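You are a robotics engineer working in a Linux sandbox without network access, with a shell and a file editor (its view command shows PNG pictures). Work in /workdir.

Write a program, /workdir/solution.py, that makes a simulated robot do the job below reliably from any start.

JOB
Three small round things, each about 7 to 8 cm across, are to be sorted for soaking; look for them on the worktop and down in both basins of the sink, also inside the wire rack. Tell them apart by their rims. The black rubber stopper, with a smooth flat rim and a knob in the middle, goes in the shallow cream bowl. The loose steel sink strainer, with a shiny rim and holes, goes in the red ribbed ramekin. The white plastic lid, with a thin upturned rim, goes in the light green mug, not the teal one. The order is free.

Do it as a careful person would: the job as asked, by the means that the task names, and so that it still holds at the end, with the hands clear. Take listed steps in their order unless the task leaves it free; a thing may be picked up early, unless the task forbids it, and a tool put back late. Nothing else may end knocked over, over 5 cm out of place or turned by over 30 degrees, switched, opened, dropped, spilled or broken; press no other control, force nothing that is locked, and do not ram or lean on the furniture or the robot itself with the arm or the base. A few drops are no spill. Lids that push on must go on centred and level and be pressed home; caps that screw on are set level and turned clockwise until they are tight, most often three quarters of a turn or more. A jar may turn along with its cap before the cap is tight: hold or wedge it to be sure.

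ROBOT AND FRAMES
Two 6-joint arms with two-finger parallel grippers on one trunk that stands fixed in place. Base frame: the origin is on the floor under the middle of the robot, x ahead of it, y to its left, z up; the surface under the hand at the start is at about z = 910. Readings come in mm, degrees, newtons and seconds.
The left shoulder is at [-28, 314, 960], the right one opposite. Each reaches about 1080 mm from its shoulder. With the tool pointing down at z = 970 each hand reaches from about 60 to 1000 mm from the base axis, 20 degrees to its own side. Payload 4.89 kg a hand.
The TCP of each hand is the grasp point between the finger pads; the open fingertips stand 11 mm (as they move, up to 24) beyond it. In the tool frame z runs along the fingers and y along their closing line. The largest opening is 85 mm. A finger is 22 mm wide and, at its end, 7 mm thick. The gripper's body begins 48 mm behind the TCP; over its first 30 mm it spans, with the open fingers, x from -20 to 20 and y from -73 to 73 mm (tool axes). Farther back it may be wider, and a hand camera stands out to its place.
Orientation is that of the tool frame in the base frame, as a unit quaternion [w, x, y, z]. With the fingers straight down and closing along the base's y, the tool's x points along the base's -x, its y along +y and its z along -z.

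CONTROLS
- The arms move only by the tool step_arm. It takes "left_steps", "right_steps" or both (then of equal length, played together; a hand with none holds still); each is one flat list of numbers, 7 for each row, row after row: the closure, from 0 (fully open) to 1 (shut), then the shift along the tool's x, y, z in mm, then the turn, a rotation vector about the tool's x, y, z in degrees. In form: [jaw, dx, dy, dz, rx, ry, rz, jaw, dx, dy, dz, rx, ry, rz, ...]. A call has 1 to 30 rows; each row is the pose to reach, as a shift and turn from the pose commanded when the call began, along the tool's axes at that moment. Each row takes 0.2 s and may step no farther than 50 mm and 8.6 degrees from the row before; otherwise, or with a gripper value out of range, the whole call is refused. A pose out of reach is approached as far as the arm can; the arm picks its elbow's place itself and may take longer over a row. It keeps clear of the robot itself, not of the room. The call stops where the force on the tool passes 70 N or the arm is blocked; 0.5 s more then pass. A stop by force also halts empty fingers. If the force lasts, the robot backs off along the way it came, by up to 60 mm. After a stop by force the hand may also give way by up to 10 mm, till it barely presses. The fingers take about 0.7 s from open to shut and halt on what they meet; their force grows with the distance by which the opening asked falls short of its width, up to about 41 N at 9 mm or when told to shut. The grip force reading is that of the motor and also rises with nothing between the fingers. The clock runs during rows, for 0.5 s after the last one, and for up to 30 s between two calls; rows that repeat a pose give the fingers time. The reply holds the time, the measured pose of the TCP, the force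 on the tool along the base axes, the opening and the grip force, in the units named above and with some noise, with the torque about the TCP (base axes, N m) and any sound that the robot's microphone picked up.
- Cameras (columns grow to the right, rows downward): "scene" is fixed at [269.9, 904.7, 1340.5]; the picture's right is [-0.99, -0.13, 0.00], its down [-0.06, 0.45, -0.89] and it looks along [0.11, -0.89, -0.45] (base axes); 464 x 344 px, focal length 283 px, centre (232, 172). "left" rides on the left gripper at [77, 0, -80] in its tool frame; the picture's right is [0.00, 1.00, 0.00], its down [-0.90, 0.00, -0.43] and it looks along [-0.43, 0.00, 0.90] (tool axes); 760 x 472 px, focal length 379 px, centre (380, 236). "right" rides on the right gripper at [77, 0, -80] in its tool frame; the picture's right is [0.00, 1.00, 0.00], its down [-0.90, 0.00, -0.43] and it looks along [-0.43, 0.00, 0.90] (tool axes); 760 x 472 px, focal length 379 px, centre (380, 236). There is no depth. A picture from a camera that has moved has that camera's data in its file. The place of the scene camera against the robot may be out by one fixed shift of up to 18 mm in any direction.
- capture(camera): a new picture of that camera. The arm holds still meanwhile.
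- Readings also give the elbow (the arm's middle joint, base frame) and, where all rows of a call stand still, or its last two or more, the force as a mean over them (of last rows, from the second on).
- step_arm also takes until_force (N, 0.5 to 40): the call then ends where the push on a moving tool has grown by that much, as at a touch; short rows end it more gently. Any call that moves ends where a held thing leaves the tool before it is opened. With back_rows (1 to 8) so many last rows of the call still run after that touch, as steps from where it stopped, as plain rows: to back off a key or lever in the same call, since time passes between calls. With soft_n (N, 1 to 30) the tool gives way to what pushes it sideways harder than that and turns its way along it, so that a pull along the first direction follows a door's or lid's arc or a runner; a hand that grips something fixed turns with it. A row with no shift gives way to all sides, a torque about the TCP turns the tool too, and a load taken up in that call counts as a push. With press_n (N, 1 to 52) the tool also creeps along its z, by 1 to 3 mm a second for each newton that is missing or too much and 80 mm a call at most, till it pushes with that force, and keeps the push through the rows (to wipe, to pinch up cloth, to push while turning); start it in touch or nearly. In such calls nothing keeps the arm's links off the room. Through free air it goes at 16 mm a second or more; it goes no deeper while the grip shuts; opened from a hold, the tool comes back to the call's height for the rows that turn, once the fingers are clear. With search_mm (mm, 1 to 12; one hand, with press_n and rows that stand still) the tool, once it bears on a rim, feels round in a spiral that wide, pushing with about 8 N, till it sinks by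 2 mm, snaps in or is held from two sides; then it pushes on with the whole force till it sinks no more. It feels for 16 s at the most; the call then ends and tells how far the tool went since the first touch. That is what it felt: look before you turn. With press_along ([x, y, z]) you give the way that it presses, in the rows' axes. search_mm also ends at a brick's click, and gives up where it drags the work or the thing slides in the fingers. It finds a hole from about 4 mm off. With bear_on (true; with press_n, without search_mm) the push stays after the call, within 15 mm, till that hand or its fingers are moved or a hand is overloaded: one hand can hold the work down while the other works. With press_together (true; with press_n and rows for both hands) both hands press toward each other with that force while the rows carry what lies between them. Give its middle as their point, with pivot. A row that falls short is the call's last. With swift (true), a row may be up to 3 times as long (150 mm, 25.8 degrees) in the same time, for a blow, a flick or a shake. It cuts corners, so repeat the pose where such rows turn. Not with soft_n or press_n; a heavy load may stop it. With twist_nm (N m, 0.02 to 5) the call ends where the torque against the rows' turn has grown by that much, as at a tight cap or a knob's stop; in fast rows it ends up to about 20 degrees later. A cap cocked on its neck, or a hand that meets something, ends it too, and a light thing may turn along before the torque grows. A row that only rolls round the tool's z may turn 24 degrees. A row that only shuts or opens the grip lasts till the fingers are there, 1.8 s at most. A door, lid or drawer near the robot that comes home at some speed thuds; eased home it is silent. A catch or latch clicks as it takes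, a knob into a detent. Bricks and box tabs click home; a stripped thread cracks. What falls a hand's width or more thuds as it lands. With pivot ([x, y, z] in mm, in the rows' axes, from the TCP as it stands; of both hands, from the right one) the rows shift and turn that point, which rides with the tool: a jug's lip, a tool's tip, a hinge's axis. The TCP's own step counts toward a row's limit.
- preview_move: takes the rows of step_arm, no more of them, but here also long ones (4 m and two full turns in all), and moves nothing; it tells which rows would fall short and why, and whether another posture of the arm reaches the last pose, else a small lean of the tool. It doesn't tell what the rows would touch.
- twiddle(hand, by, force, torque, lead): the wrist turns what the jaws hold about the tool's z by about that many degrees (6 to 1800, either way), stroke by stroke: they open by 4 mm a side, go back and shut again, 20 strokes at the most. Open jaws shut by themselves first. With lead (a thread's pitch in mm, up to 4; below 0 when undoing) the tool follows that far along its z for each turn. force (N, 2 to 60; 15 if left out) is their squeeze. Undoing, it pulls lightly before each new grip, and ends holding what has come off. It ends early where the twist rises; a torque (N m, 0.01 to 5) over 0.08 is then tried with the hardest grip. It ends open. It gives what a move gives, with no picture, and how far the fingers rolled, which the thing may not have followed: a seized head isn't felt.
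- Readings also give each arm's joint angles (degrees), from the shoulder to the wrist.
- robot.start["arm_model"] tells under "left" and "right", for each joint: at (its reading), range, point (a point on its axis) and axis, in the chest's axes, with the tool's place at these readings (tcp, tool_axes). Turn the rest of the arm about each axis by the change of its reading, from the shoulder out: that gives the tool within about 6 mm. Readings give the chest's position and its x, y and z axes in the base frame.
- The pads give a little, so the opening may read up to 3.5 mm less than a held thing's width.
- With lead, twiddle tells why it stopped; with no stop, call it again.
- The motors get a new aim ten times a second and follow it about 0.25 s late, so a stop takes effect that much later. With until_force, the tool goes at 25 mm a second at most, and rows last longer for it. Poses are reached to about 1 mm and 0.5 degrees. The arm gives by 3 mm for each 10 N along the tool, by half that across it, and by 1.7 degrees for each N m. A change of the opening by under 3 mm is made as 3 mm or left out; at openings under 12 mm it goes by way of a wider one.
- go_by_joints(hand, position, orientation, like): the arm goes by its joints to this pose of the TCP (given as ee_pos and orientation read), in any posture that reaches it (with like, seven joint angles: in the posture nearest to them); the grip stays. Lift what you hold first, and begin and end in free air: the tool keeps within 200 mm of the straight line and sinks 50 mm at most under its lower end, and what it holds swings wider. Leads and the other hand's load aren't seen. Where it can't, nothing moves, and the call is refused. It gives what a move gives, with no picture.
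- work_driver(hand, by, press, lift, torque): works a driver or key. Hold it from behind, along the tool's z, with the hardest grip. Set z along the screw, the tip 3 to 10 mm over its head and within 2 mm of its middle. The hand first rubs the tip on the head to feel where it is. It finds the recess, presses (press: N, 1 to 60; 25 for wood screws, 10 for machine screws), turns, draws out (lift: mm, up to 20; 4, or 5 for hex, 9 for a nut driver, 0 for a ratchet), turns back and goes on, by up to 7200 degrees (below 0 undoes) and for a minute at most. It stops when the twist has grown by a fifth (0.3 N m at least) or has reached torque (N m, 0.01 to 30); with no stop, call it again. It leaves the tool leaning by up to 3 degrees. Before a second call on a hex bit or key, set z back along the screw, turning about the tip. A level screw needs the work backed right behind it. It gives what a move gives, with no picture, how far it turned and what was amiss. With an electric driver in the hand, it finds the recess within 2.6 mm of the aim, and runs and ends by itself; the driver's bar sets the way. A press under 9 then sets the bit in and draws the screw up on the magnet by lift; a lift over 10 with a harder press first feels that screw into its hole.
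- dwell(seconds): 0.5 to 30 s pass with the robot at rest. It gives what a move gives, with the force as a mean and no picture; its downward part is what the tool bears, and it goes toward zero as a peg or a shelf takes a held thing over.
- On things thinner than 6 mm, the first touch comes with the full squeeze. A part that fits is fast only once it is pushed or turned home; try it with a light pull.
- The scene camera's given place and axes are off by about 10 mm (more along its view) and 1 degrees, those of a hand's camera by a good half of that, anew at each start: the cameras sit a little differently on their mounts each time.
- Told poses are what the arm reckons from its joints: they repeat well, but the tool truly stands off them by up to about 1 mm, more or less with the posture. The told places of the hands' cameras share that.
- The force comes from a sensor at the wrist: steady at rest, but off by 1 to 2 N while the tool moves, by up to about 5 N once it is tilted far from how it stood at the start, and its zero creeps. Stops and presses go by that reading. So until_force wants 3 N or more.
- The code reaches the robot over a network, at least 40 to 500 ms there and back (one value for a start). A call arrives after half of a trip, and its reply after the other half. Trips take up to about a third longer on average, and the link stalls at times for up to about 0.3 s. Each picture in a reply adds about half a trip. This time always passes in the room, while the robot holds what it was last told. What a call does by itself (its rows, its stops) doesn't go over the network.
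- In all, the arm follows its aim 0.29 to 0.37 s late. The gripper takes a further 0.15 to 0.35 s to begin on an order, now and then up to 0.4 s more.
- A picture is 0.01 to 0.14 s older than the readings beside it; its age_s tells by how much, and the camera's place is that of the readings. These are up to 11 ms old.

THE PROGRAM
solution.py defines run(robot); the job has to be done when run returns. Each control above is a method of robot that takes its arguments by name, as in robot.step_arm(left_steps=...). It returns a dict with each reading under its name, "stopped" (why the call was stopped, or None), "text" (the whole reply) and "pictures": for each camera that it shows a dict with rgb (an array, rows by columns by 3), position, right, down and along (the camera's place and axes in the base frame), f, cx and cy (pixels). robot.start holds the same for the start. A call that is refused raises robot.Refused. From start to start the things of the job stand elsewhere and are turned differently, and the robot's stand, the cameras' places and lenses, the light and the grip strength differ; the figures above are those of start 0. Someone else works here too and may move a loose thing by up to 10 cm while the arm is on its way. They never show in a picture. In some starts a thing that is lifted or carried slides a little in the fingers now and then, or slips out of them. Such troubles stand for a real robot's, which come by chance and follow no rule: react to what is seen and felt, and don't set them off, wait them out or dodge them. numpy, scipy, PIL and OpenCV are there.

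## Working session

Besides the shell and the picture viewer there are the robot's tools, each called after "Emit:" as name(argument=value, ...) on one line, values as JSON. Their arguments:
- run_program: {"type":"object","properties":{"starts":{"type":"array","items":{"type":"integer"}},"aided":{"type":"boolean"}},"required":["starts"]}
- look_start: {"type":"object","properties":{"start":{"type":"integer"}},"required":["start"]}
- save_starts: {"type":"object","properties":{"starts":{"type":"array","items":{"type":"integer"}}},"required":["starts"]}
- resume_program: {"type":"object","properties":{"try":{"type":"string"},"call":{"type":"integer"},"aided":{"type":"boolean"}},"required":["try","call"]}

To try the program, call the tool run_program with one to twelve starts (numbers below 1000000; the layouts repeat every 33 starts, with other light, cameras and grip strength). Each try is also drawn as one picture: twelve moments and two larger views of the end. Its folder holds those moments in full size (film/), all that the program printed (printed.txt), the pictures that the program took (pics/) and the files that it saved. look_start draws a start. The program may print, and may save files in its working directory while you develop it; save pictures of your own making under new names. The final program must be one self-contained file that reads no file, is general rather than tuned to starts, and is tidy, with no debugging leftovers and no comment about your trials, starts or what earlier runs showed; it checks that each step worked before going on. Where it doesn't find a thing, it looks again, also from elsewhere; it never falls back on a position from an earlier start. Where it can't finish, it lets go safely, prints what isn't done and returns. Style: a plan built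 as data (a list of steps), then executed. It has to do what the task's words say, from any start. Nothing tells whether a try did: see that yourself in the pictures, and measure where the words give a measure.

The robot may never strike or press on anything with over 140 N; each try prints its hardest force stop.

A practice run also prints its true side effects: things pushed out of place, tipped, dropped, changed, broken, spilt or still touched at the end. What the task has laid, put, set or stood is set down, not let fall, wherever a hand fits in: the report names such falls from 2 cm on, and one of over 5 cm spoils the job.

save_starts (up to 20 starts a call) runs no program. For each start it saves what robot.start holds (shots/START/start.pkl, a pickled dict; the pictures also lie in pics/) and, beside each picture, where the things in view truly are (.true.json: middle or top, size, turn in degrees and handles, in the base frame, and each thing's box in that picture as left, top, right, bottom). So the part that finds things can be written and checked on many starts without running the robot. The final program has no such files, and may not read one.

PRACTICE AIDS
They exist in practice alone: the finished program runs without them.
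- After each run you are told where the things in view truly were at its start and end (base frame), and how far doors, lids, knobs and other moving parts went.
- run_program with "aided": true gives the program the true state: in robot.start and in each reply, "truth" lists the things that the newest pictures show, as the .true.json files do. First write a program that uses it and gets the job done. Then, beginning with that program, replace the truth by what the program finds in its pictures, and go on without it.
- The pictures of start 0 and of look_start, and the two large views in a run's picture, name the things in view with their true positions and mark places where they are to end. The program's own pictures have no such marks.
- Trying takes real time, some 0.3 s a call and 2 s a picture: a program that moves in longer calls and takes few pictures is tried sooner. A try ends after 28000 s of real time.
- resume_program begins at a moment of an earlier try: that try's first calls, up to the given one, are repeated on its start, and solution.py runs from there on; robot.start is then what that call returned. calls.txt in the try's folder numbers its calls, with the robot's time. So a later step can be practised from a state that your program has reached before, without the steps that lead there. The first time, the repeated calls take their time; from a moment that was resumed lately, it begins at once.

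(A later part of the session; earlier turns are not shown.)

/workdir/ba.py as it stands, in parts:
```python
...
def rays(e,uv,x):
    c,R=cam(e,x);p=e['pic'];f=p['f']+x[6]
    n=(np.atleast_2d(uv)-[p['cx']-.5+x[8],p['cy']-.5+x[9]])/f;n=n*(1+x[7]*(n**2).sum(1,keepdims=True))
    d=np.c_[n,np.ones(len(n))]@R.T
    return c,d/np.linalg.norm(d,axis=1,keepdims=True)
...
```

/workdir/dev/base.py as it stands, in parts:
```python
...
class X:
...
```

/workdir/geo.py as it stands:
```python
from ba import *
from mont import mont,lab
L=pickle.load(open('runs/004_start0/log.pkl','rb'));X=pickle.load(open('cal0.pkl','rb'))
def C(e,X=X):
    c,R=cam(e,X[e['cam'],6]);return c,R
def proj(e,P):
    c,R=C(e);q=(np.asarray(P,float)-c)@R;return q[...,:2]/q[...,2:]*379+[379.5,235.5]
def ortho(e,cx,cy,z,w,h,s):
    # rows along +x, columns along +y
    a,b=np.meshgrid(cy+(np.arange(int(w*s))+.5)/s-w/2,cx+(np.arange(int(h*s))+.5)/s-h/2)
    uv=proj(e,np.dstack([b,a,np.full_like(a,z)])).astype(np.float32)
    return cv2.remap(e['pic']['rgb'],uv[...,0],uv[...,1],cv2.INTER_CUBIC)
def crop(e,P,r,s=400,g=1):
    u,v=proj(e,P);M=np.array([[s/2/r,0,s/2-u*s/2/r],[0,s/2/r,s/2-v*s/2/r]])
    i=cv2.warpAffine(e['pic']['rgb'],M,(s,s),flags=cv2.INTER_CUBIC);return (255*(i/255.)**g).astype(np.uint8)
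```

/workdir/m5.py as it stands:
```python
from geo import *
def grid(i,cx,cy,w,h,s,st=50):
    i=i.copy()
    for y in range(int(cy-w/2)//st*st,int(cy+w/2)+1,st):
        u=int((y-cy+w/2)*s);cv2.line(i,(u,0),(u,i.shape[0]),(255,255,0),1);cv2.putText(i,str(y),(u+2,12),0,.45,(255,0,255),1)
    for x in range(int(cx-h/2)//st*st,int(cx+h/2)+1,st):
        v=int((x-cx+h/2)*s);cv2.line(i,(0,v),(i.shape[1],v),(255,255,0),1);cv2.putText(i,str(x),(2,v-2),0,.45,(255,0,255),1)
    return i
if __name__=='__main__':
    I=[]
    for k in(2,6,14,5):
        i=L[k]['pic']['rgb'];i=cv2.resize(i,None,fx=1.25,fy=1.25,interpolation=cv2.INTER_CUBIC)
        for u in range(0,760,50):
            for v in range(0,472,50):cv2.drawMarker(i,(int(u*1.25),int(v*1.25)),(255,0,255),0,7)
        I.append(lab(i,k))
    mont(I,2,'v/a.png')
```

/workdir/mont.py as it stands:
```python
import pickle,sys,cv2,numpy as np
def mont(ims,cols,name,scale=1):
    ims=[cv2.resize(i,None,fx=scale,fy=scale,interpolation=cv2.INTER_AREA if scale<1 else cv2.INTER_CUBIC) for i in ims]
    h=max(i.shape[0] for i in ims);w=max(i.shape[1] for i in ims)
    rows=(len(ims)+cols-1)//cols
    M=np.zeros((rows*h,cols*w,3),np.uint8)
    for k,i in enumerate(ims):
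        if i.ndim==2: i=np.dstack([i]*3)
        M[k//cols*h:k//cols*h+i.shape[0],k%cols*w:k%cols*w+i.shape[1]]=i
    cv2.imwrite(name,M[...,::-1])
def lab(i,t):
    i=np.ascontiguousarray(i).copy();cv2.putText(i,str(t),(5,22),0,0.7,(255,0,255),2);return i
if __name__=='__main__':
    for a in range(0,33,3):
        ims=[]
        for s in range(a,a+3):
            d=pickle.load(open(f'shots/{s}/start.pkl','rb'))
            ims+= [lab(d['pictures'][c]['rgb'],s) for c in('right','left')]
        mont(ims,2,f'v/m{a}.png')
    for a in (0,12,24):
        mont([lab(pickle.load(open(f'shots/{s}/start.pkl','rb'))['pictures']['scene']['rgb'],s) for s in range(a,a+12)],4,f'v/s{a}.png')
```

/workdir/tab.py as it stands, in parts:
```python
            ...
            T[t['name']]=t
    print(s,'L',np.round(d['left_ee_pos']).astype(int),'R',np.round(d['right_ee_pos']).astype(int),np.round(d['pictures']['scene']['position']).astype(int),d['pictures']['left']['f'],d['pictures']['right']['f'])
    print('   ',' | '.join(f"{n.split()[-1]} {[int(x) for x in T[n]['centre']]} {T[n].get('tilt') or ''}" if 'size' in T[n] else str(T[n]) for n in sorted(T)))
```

View /workdir/v/a.png

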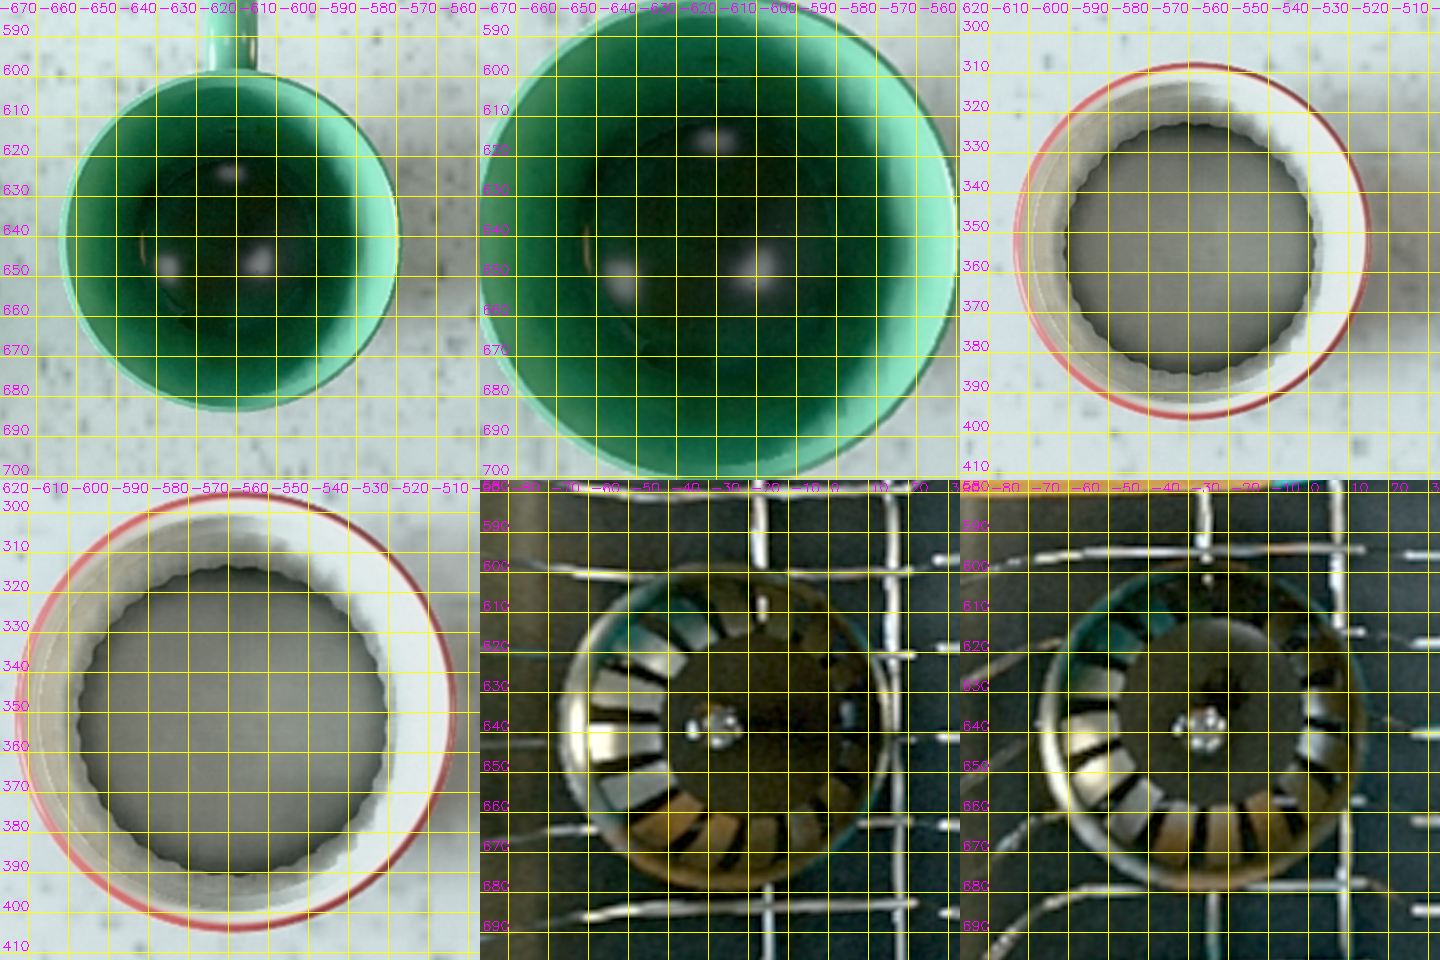

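Emit:
run_program(starts=[0], aided=true)

```text
start 0: the program ran to its end; ended at 179 s after 90 calls; force stops 0; side effects: none; picture: runs/005_start0/film.png
truly, at the start (base frame, mm): sink stopper middle [512.0, 368.0, 650.0], turned -121.0 degrees; cream bowl middle [662.0, -295.0, 932.0], turned -148.0 degrees; sink strainer middle [637.0, -27.0, 671.0], turned -90.0 degrees; ramekin middle [352.0, -557.0, 933.0], turned -38.0 degrees; plastic lid middle [383.0, -438.0, 915.0], turned -111.0 degrees; green mug middle [623.0, -609.0, 955.0], turned 180.0 degrees
truly, at the end (base frame, mm): sink stopper middle [512.0, 368.0, 650.0], turned -121.0 degrees; cream bowl middle [662.0, -295.0, 932.0], turned -148.0 degrees; sink strainer middle [352.0, -556.0, 951.0], turned -3.0 degrees; ramekin middle [352.0, -557.0, 933.0], turned -38.0 degrees; green mug middle [623.0, -609.0, 955.0], turned 180.0 degrees; tap spout middle [780.0, 288.0, 1233.0], turned to 0.0 degrees (shut 0.0, open 60.0); serving spoon middle [461.0, -55.0, 742.0], turned -128.0 degrees; side plate middle [650.0, -850.0, 920.0], turned -90.0 degrees; tap lever middle [878.0, 168.0, 1109.0], turned to -0.0 degrees (shut 0.0, open 30.0)
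truly, parts that move: tap spout turns from 0 (shut) to 60 (open) degrees: 0 at the start, 0 to 0 on the way, 0 at the end; tap lever turns from 0 (shut) to 30 (open) degrees: -0 at the start, -0 to -0 on the way, -0 at the end; disposer button slides from 0 (shut) to 5 (open) mm: -0 at the start, -0 to -0 on the way, -0 at the end; temperature collar turns from 0 (shut) to 90 (open) degrees: -0 at the start, -0 to -0 on the way, -0 at the end
 gap 18.7 F [0.0, 0.3, 0.1] 0.0 None
down [647.5, -27.4, 791.6] gap 18.7 F [0.2, 0.3, 0.1] 0.0 None
down [643.1, -27.1, 741.9] gap 18.7 F [-0.2, 0.1, -0.1] 0.1 None
STOP stopped in row 16 (left hand): the force on the tool changed by as much as was asked; the commanded pose now lies on the row's line, as far along as the tool got
down [637.5, -27.0, 686.9] gap 18.7 F [0.0, 0.2, 0.8] 0.0 stopped in row 16 (left hand): the force on the tool changed by as much as was asked; the commanded pose now lies on the row's line, as far along as the tool got
jaw 1.00 [636.7, -27.0, 689.7] gap 11.9 F [-0.8, 0.2, 0.0] 41.1 None
up [653.5, -26.3, 836.6] gap 11.9 F [-0.1, 0.3, -0.8] 40.5 None
[{'name': 'sink strainer', 'centre': [653.0, -26.0, 818.0], 'size': [82.0, 78.0, 31.0], 'yaw': -90.0, 'tilt': 0, 'foot_top_z': [802.0, 833.0]}]
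STOP stopped in row 9 (left hand): the force on the tool changed by as much as was asked; the commanded pose now lies on the row's line, as far along as the tool got
set [450.4, -220.0, 946.4] gap 11.9 F [0.2, 0.7, 0.2] 41.4 stopped in row 9 (left hand): the force on the tool changed by as much as was asked; the commanded pose now lies on the row's line, as far along as the tool got
jaw 0.70 [450.5, -220.1, 946.4] gap 25.9 F [0.0, 0.6, 0.3] 0.0 None
[{'name': 'sink strainer', 'centre': [450.0, -220.0, 925.0], 'size': [82.0, 78.0, 31.0], 'yaw': 0.0, 'tilt': 0, 'foot_top_z': [910.0, 941.0]}]
STOP stopped in row 10 (right hand): the force on the tool changed by as much as was asked; the commanded pose now lies on the row's line, as far along as the tool got
bottom [449.5, -219.7, 940.5] gap 21.2 F [0.1, 0.3, 0.9] 0.1 stopped in row 10 (right hand): the force on the tool changed by as much as was asked; the commanded pose now lies on the row's line, as far along as the tool got
jaw 1.00 [450.1, -220.7, 944.4] gap 11.9 F [-0.2, 0.2, -0.1] 40.9 None
STOP stopped in row 18 (right hand): the force on the tool changed by as much as was asked; the commanded pose now lies on the row's line, as far along as the tool got
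ramekin [352.7, -557.6, 969.5] gap 11.9 F [-0.7, -0.1, -0.2] 40.8 stopped in row 18 (right hand): the force on the tool changed by as much as was asked; the commanded pose now lies on the row's line, as far along as the tool got
jaw 0.78 [352.6, -556.7, 969.6] gap 18.7 F [-0.5, -0.3, 0.2] 0.1 None
[{'name': 'sink strainer', 'centre': [352.0, -556.0, 951.0], 'size': [82.0, 78.0, 31.0], 'yaw': -3.0, 'tilt': 1, 'foot_top_z': [934.0, 967.0]}]
```

```bash
cd /workdir; grep -v STOP runs/005_start0/printed.txt | cut -c1-170 | head -22; cat > m3.py <<'E'
from mont import *
L=pickle.load(open('runs/005_start0/log.pkl','rb'))
I=[lab(e['pic']['rgb'],i) for i,e in enumerate(L)];print(len(I))
mont([I[k] for k in (0,2,3,6,8,9,10,14,15,18,19,20,23,25,26,27)if k<len(I)],4,'v/a.png',0.62)
E
python3 m3.py
```

```text
jaw 0.00 [449.9, 19.8, 1130.4] gap 85.3 F [-0.4, 0.2, 0.3] 0.1 None
jaw 0.70 [449.9, 19.8, 1130.4] gap 25.2 F [-0.2, 0.4, 0.4] 0.0 None
jaw 1.00 [449.9, 19.8, 1130.4] gap 0.0 F [-0.3, 0.2, 0.4] 31.6 None
jaw 0.00 [450.0, 20.0, 1129.6] gap 85.3 F [-0.2, 0.8, 0.2] 0.0 None
jaw 0.70 [450.0, 20.0, 1129.6] gap 25.9 F [-0.2, 0.6, 0.0] 0.0 None
jaw 1.00 [450.0, 20.0, 1129.6] gap 0.0 F [-0.2, 0.6, 0.2] 32.8 None
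touch [439.5, -438.1, 934.4] gap 0.0 F [-0.3, 0.4, 0.8] 32.7 stopped in row 10 (right hand): the force on the tool changed by as much as was asked; the commanded pose now
touch [382.6, -437.9, 944.7] gap 0.0 F [-0.3, 0.0, 1.0] 31.8 stopped in row 5 (right hand): the force on the tool changed by as much as was asked; the commanded pose now 
touch [383.2, -412.6, 944.6] gap 0.0 F [0.3, -0.2, 1.0] 33.2 stopped in row 5 (right hand): the force on the tool changed by as much as was asked; the commanded pose now 
jaw 0.45 [383.7, -437.7, 931.0] gap 61.6 F [-0.4, 0.2, 0.6] 40.8 None
mug [640.8, -608.5, 1018.3] gap 61.2 F [-0.6, 0.7, 1.5] 40.8 stopped in row 4 (right hand): the force on the tool changed by as much as was asked; the commanded pose now 
jaw 0.20 [640.8, -608.5, 1018.6] gap 68.0 F [-0.4, 0.1, 0.5] 0.1 None
[{'name': 'plastic lid', 'centre': [640.0, -610.0, 922.0], 'size': [62.0, 62.0, 10.0], 'yaw': -120.0, 'tilt': 0, 'foot_top_z': [917.0, 927.0]}]
down [653.9, -26.8, 850.4] gap 18.7 F [0.0, 0.3, 0.1] 0.0 None
down [647.5, -27.4, 791.6] gap 18.7 F [0.2, 0.3, 0.1] 0.0 None
down [643.1, -27.1, 741.9] gap 18.7 F [-0.2, 0.1, -0.1] 0.1 None
down [637.5, -27.0, 686.9] gap 18.7 F [0.0, 0.2, 0.8] 0.0 stopped in row 16 (left hand): the force on the tool changed by as much as was asked; the commanded pose now lie
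jaw 1.00 [636.7, -27.0, 689.7] gap 11.9 F [-0.8, 0.2, 0.0] 41.1 None
up [653.5, -26.3, 836.6] gap 11.9 F [-0.1, 0.3, -0.8] 40.5 None
[{'name': 'sink strainer', 'centre': [653.0, -26.0, 818.0], 'size': [82.0, 78.0, 31.0], 'yaw': -90.0, 'tilt': 0, 'foot_top_z': [802.0, 833.0]}]
set [450.4, -220.0, 946.4] gap 11.9 F [0.2, 0.7, 0.2] 41.4 stopped in row 9 (left hand): the force on the tool changed by as much as was asked; the commanded pose now lie
jaw 0.70 [450.5, -220.1, 946.4] gap 25.9 F [0.0, 0.6, 0.3] 0.0 None
27
```

View /workdir/v/a.png

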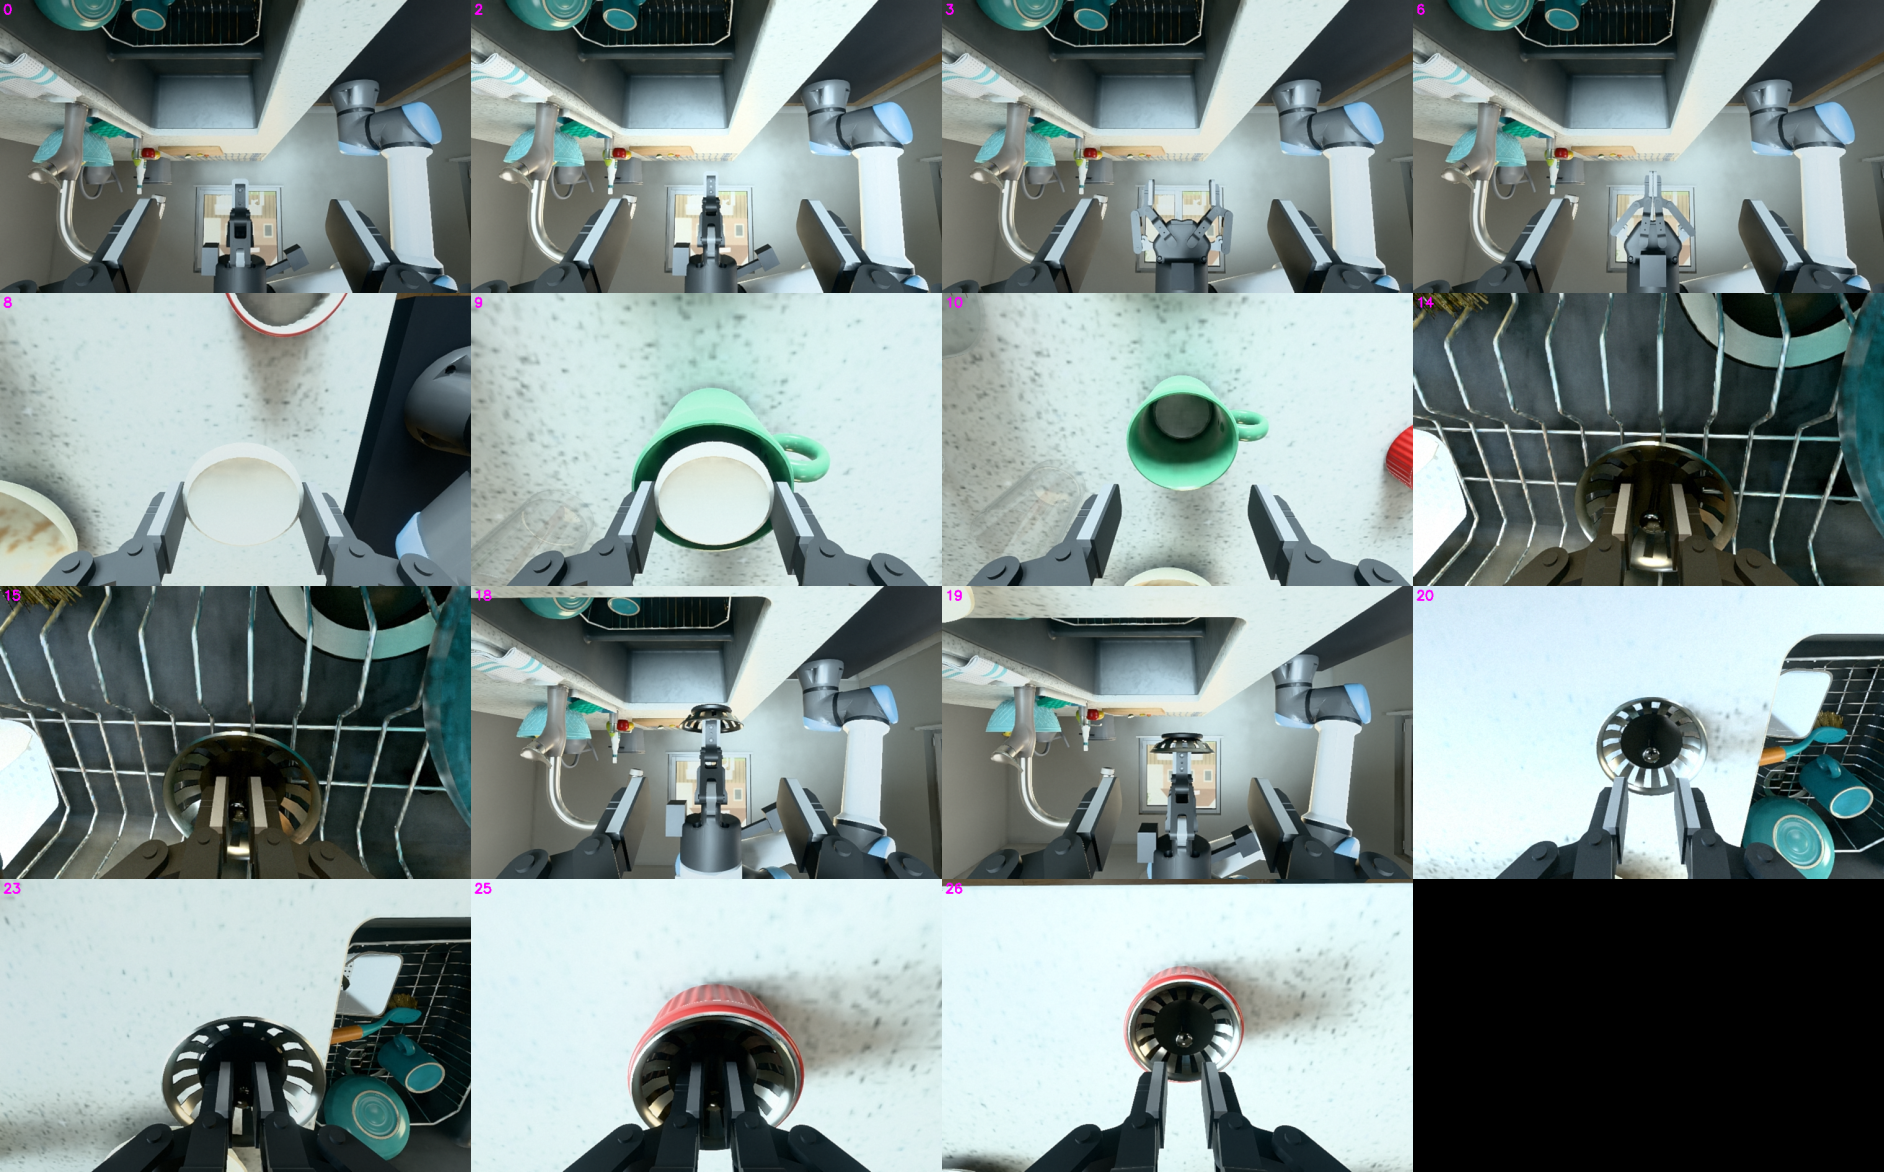

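```bash
cd /workdir; cat > m8.py <<'E'
import geo
from geo import *
L=pickle.load(open('runs/005_start0/log.pkl','rb'))
def side(e,p,a,b,w,h,s,st=20):
    A,B=np.meshgrid((np.arange(int(w*s))+.5)/s-w/2,h*.8-(np.arange(int(h*s))+.5)/s)
    uv=proj(e,np.array(p)+A[...,None]*np.array(a)+B[...,None]*np.array(b)).astype(np.float32)
    i=cv2.remap(e['pic']['rgb'],uv[...,0],uv[...,1],cv2.INTER_CUBIC);i=(255*(i/255.)**.6).astype(np.uint8)
    for t in range(-300,300,st):
        u=int((t+w/2)*s);v=int((h*.8-t)*s);cv2.putText(i,str(t),(u,12),0,.35,(255,0,255));cv2.putText(i,str(t),(0,v),0,.35,(255,0,255))
        for t2 in range(-300,300,st):cv2.drawMarker(i,(u,int((h*.8-t2)*s)),(255,255,0),0,5)
    return i
I=[side(L[k],L[k]['left_ee_pos'],[1,0,0],[0,0,1],240,190,2.5) for k in(2,3,4,5,19)]
I.append(crop(L[26],[352,-557,956],110,475))
mont(I,3,'v/a.png')
E
python3 m8.py
```

```text
(no output)
```

View /workdir/v/a.png

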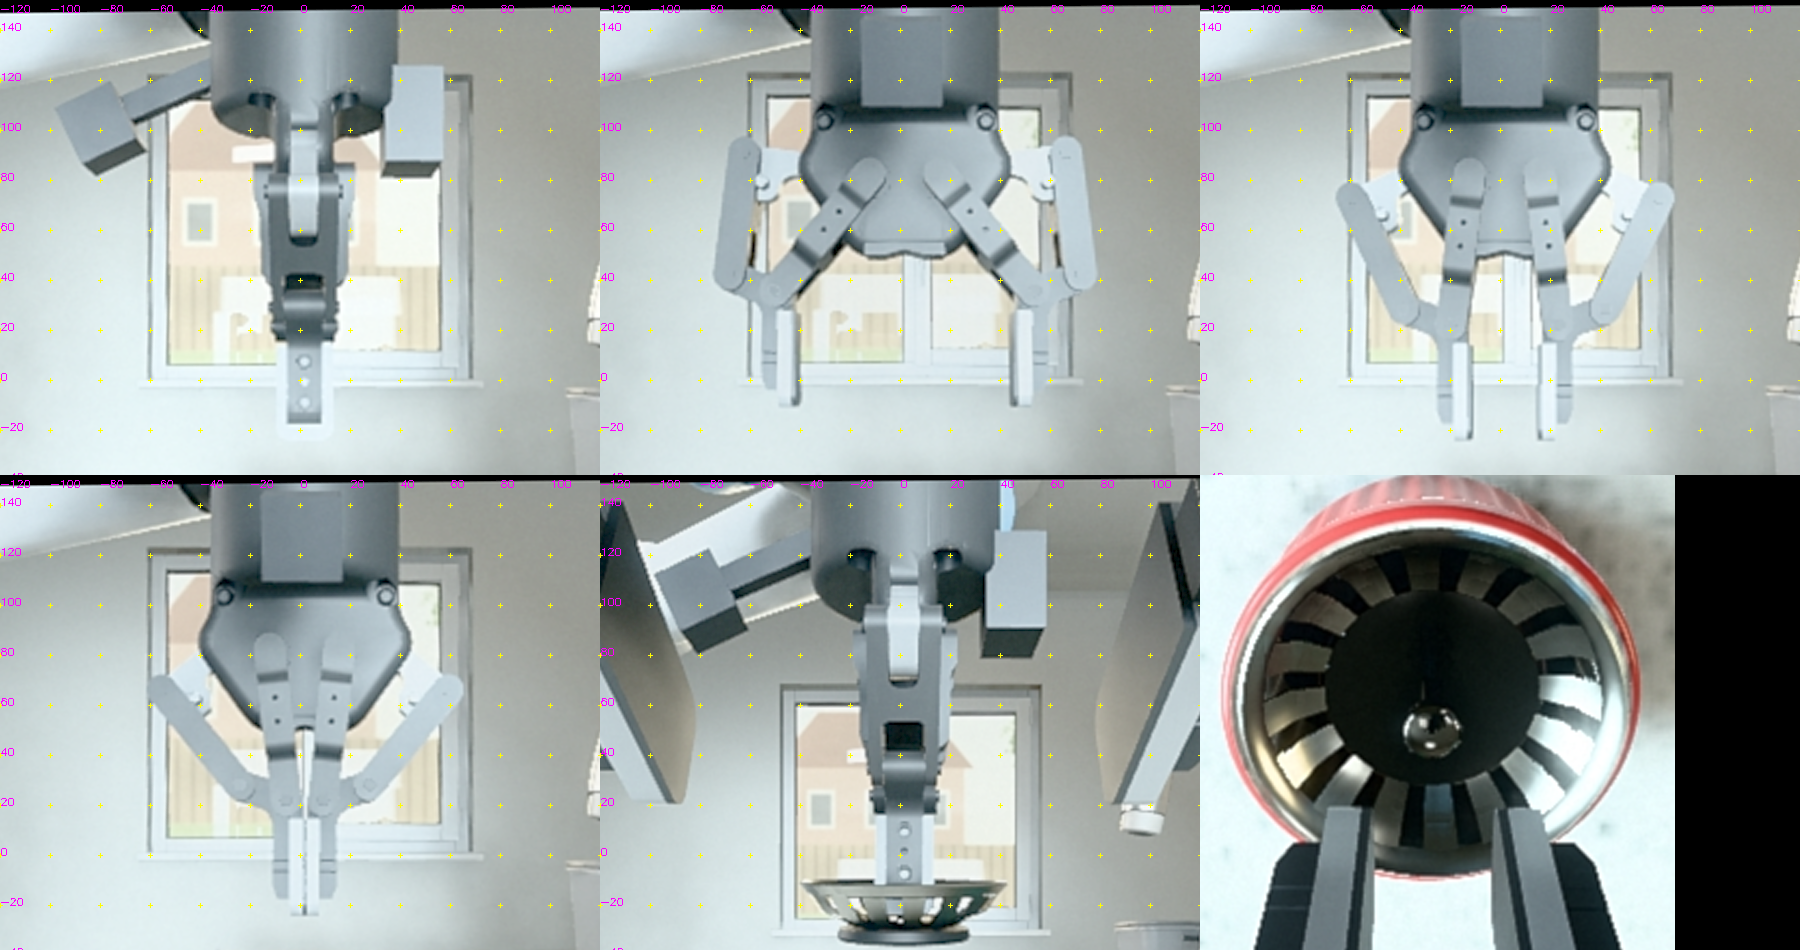

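```bash
cd /workdir; cat > m9.py <<'E'
from m5 import *
def om(e,cx,cy,z,w,h,s):
    i=ortho(e,cx,cy,z,w,h,s).astype(np.float32);i[i.sum(2)==0]=np.nan;return i
def mos(ks,cx,cy,z,w,h,s,st=50):
    import warnings;warnings.simplefilter('ignore')
    return grid(np.nan_to_num(np.nanmedian([om(L[k],cx,cy,z,w,h,s) for k in ks],0)).astype(np.uint8),cx,cy,w,h,s,st)
A=mos([0,14,16,17,21,22,23,24,4,5],600,290,910,1000,750,1.0)
B=mos([15,16,17,18,20,21],600,450,638,450,500,1.5)
mont([A,B],2,'v/a.png')
def T(*o):
    p,r=tri([(rays(L[k],[u,v],X[L[k]['cam'],6])[0],rays(L[k],[u,v],X[L[k]['cam'],6])[1][0]) for k,u,v in o]);return np.round(p),round(r)
f=lambda k,c,r,u,v:(k,(u-608*c)/.8,(v-378*r)/.8)
print('tip',T(f(22,0,3,318,1362),f(23,1,3,1073,1366)))
print('arc top',T(f(22,0,3,298,1480),f(23,1,3,1035,1482)))
print('tap foot',T(f(22,0,3,289,1280),f(23,1,3,985,1280)))
print('lever',T(f(22,0,3,229,1368),f(23,1,3,944,1369)))
print('vase foot',T(f(22,0,3,150,1287),f(23,1,3,842,1287)))
print('vase belly',T(f(22,0,3,145,1365),f(23,1,3,837,1365)))
print('yellow flower',T(f(22,0,3,128,1448),f(23,1,3,848,1448)))
print('flower L',T(f(22,0,3,65,1450),f(23,1,3,779,1452)))
print('divider back',T(f(21,2,2,1507,1058),f(24,2,3,1549,1422),f(22,0,3,288,1211),f(17,1,1,714,578)))
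print('divider front',T(f(15,2,0,1492,88),f(16,0,1,146,464),f(14,1,0,1066,38)))
print('soap',T(f(22,0,3,455,1318),f(23,1,3,1155,1316)))
E
python3 m9.py
```

```text
tip (array([ 673.,  317., 1156.]), 1)
arc top (array([ 788.,  288., 1314.]), 0)
tap foot (array([885., 262., 912.]), 1)
lever (array([ 825.,  156., 1131.]), 0)
vase foot (array([917., -75., 915.]), 0)
vase belly (array([ 974.,  -83., 1093.]), 0)
yellow flower (array([ 842.,  -15., 1271.]), 0)
flower L (array([ 871., -148., 1278.]), 2)
divider back (array([815., 264., 772.]), 5)
divider front (array([386., 263., 771.]), 3)
soap (array([ 888.,  630., 1001.]), 6)
```

View /workdir/v/a.png

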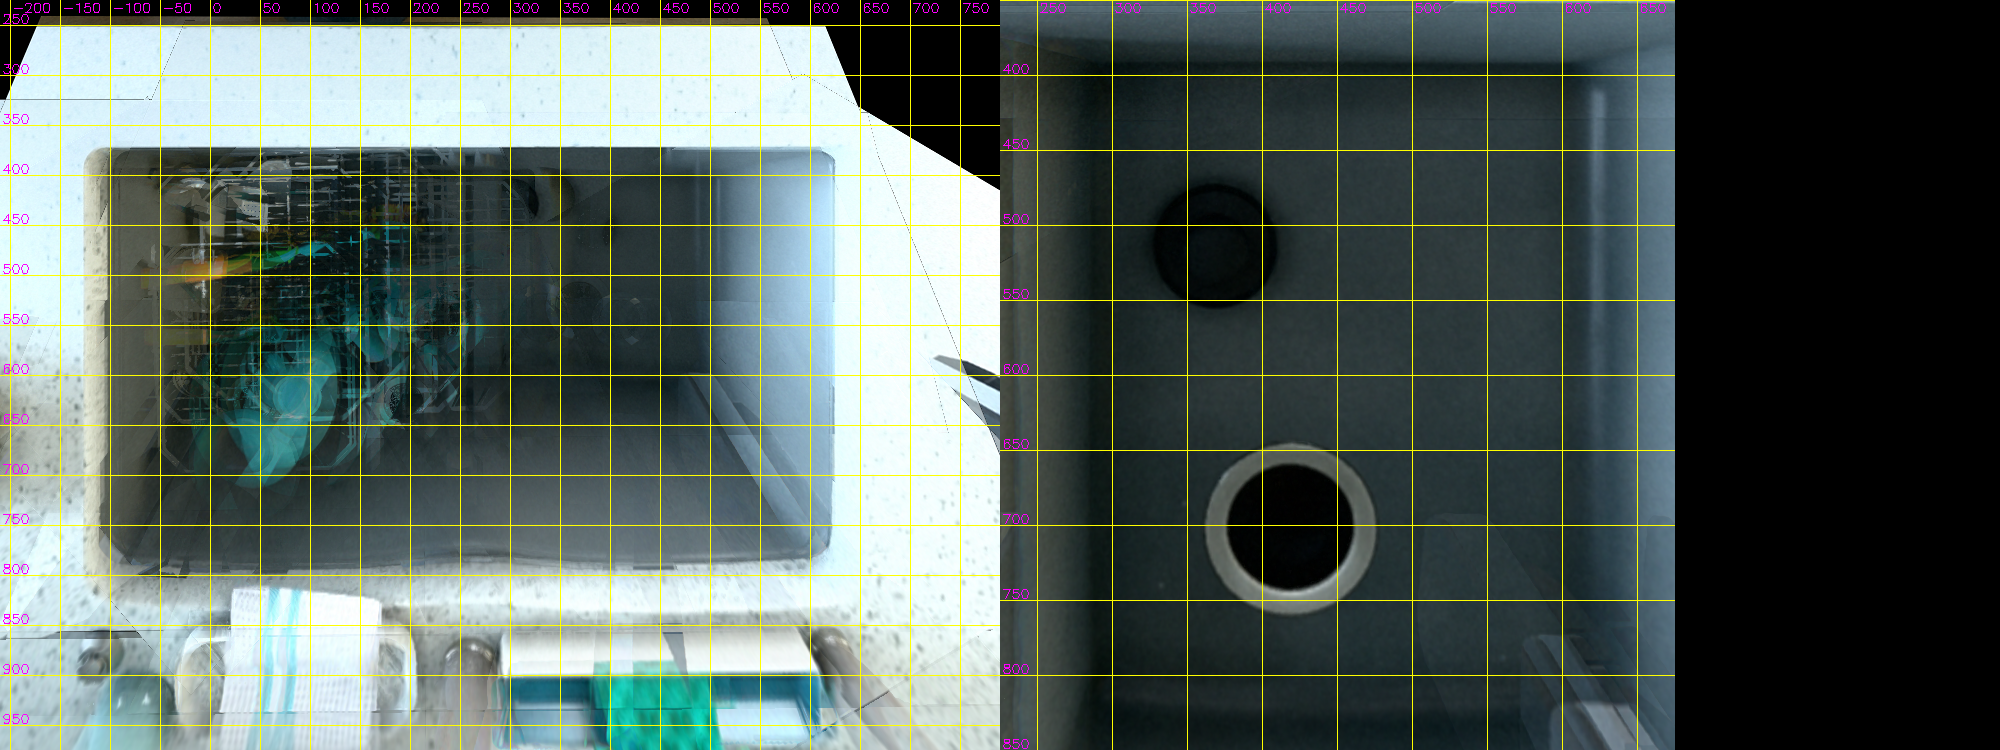

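```bash
cd /workdir; cat > m10.py <<'E'
from m5 import *
d=pickle.load(open('shots/0/start.pkl','rb'));e=dict(d);e['cam']='right';e['pic']=d['pictures']['right']
g=lambda e:grid(ortho(e,700,-620,910,1100,900,.8),700,-620,1100,900,.8,100)
mont([g(e),g(L[37])],2,'v/a.png')
import json
for s in range(33):
    T={}
    for c in ('scene','left','right'):
        for t in json.load(open(f'shots/{s}/pics/000_{c}.true.json'))['things']:T[t['name']]=t
    a=np.radians(T["sink strainer"]["yaw"]+90);R=np.array([[np.cos(a),np.sin(a)],[-np.sin(a),np.cos(a)]])
    K=lambda p:np.round(R@(np.array(p[:2])-T['sink strainer']['centre'][:2])+[265,-290]).astype(int).tolist()
    print(s,*[f"{n.split()[-1][:4]}{K(T[n]['centre'])}" for n in('cream bowl','green mug','ramekin','plastic lid')],'rob',K([0,0]))
E
python3 m10.py
```

```text
0 bowl[290, -558] mug[251, -872] rame[-20, -820] lid[11, -701] rob [-372, -263]
1 bowl[98, -533] mug[66, -917] rame[-52, -589] lid[-94, -690] rob [-523, -313]
2 bowl[204, -578] mug[182, -797] rame[5, -709] lid[-79, -334] rob [-472, -163]
3 bowl[221, -533] mug[484, -592] rame[-56, -614] lid[-76, -426] rob [-372, -63]
4 bowl[226, -672] mug[143, -924] rame[-48, -909] lid[-81, -638] rob [-572, -213]
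5 bowl[217, -564] mug[197, -927] rame[59, -904] lid[-32, -614] rob [-522, -213]
6 bowl[223, -750] mug[308, -915] rame[-4, -724] lid[146, -437] rob [-572, -263]
7 bowl[257, -564] mug[225, -918] rame[61, -844] lid[-25, -404] rob [-523, -313]
8 bowl[244, -572] mug[156, -867] rame[-64, -652] lid[76, -429] rob [-573, -313]
9 bowl[347, -627] mug[134, -627] rame[-30, -762] lid[-90, -241] rob [-472, -563]
10 bowl[131, -561] mug[343, -560] rame[37, -762] lid[-78, -359] rob [-522, -263]
11 bowl[231, -654] mug[161, -876] rame[-1, -670] lid[132, -435] rob [-572, -263]
12 bowl[113, -533] mug[233, -759] rame[-42, -757] lid[-66, -534] rob [-373, -363]
13 bowl[18, -679] mug[265, -853] rame[68, -987] lid[22, -837] rob [-622, -262]
14 bowl[178, -484] mug[372, -611] rame[-70, -730] lid[-65, -447] rob [-622, -213]
15 bowl[253, -621] mug[283, -872] rame[59, -823] lid[1, -491] rob [-572, -263]
16 bowl[208, -601] mug[47, -868] rame[-32, -724] lid[-48, -572] rob [-622, -264]
17 bowl[177, -485] mug[400, -662] rame[36, -694] lid[-42, -262] rob [-523, -513]
18 bowl[177, -451] mug[165, -638] rame[22, -651] lid[40, -430] rob [-423, -313]
19 bowl[291, -538] mug[244, -921] rame[61, -955] lid[22, -695] rob [-522, -113]
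20 bowl[354, -599] mug[82, -931] rame[-63, -739] lid[38, -432] rob [-523, -613]
21 bowl[147, -536] mug[177, -782] rame[82, -979] lid[-12, -610] rob [-522, -263]
22 bowl[284, -602] mug[223, -814] rame[-31, -743] lid[-86, -231] rob [-522, -213]
23 bowl[178, -490] mug[137, -697] rame[-44, -736] lid[-32, -337] rob [-372, -263]
24 bowl[276, -528] mug[137, -776] rame[-7, -979] lid[-54, -442] rob [-472, -363]
25 bowl[246, -581] mug[241, -799] rame[-48, -787] lid[-38, -400] rob [-372, -263]
26 bowl[253, -548] mug[243, -832] rame[-86, -824] lid[81, -760] rob [-423, -313]
27 bowl[-29, -699] mug[250, -872] rame[6, -971] lid[15, -499] rob [-422, -113]
28 bowl[177, -691] mug[205, -870] rame[-52, -610] lid[181, -554] rob [-573, -313]
29 bowl[341, -626] mug[144, -901] rame[-62, -845] lid[-65, -545] rob [-322, -413]
30 bowl[253, -598] mug[205, -842] rame[47, -1004] lid[33, -675] rob [-423, -513]
31 bowl[251, -585] mug[247, -908] rame[-57, -757] lid[84, -441] rob [-572, -213]
32 bowl[274, -560] mug[176, -872] rame[-30, -834] lid[39, -498] rob [-472, -263]
```

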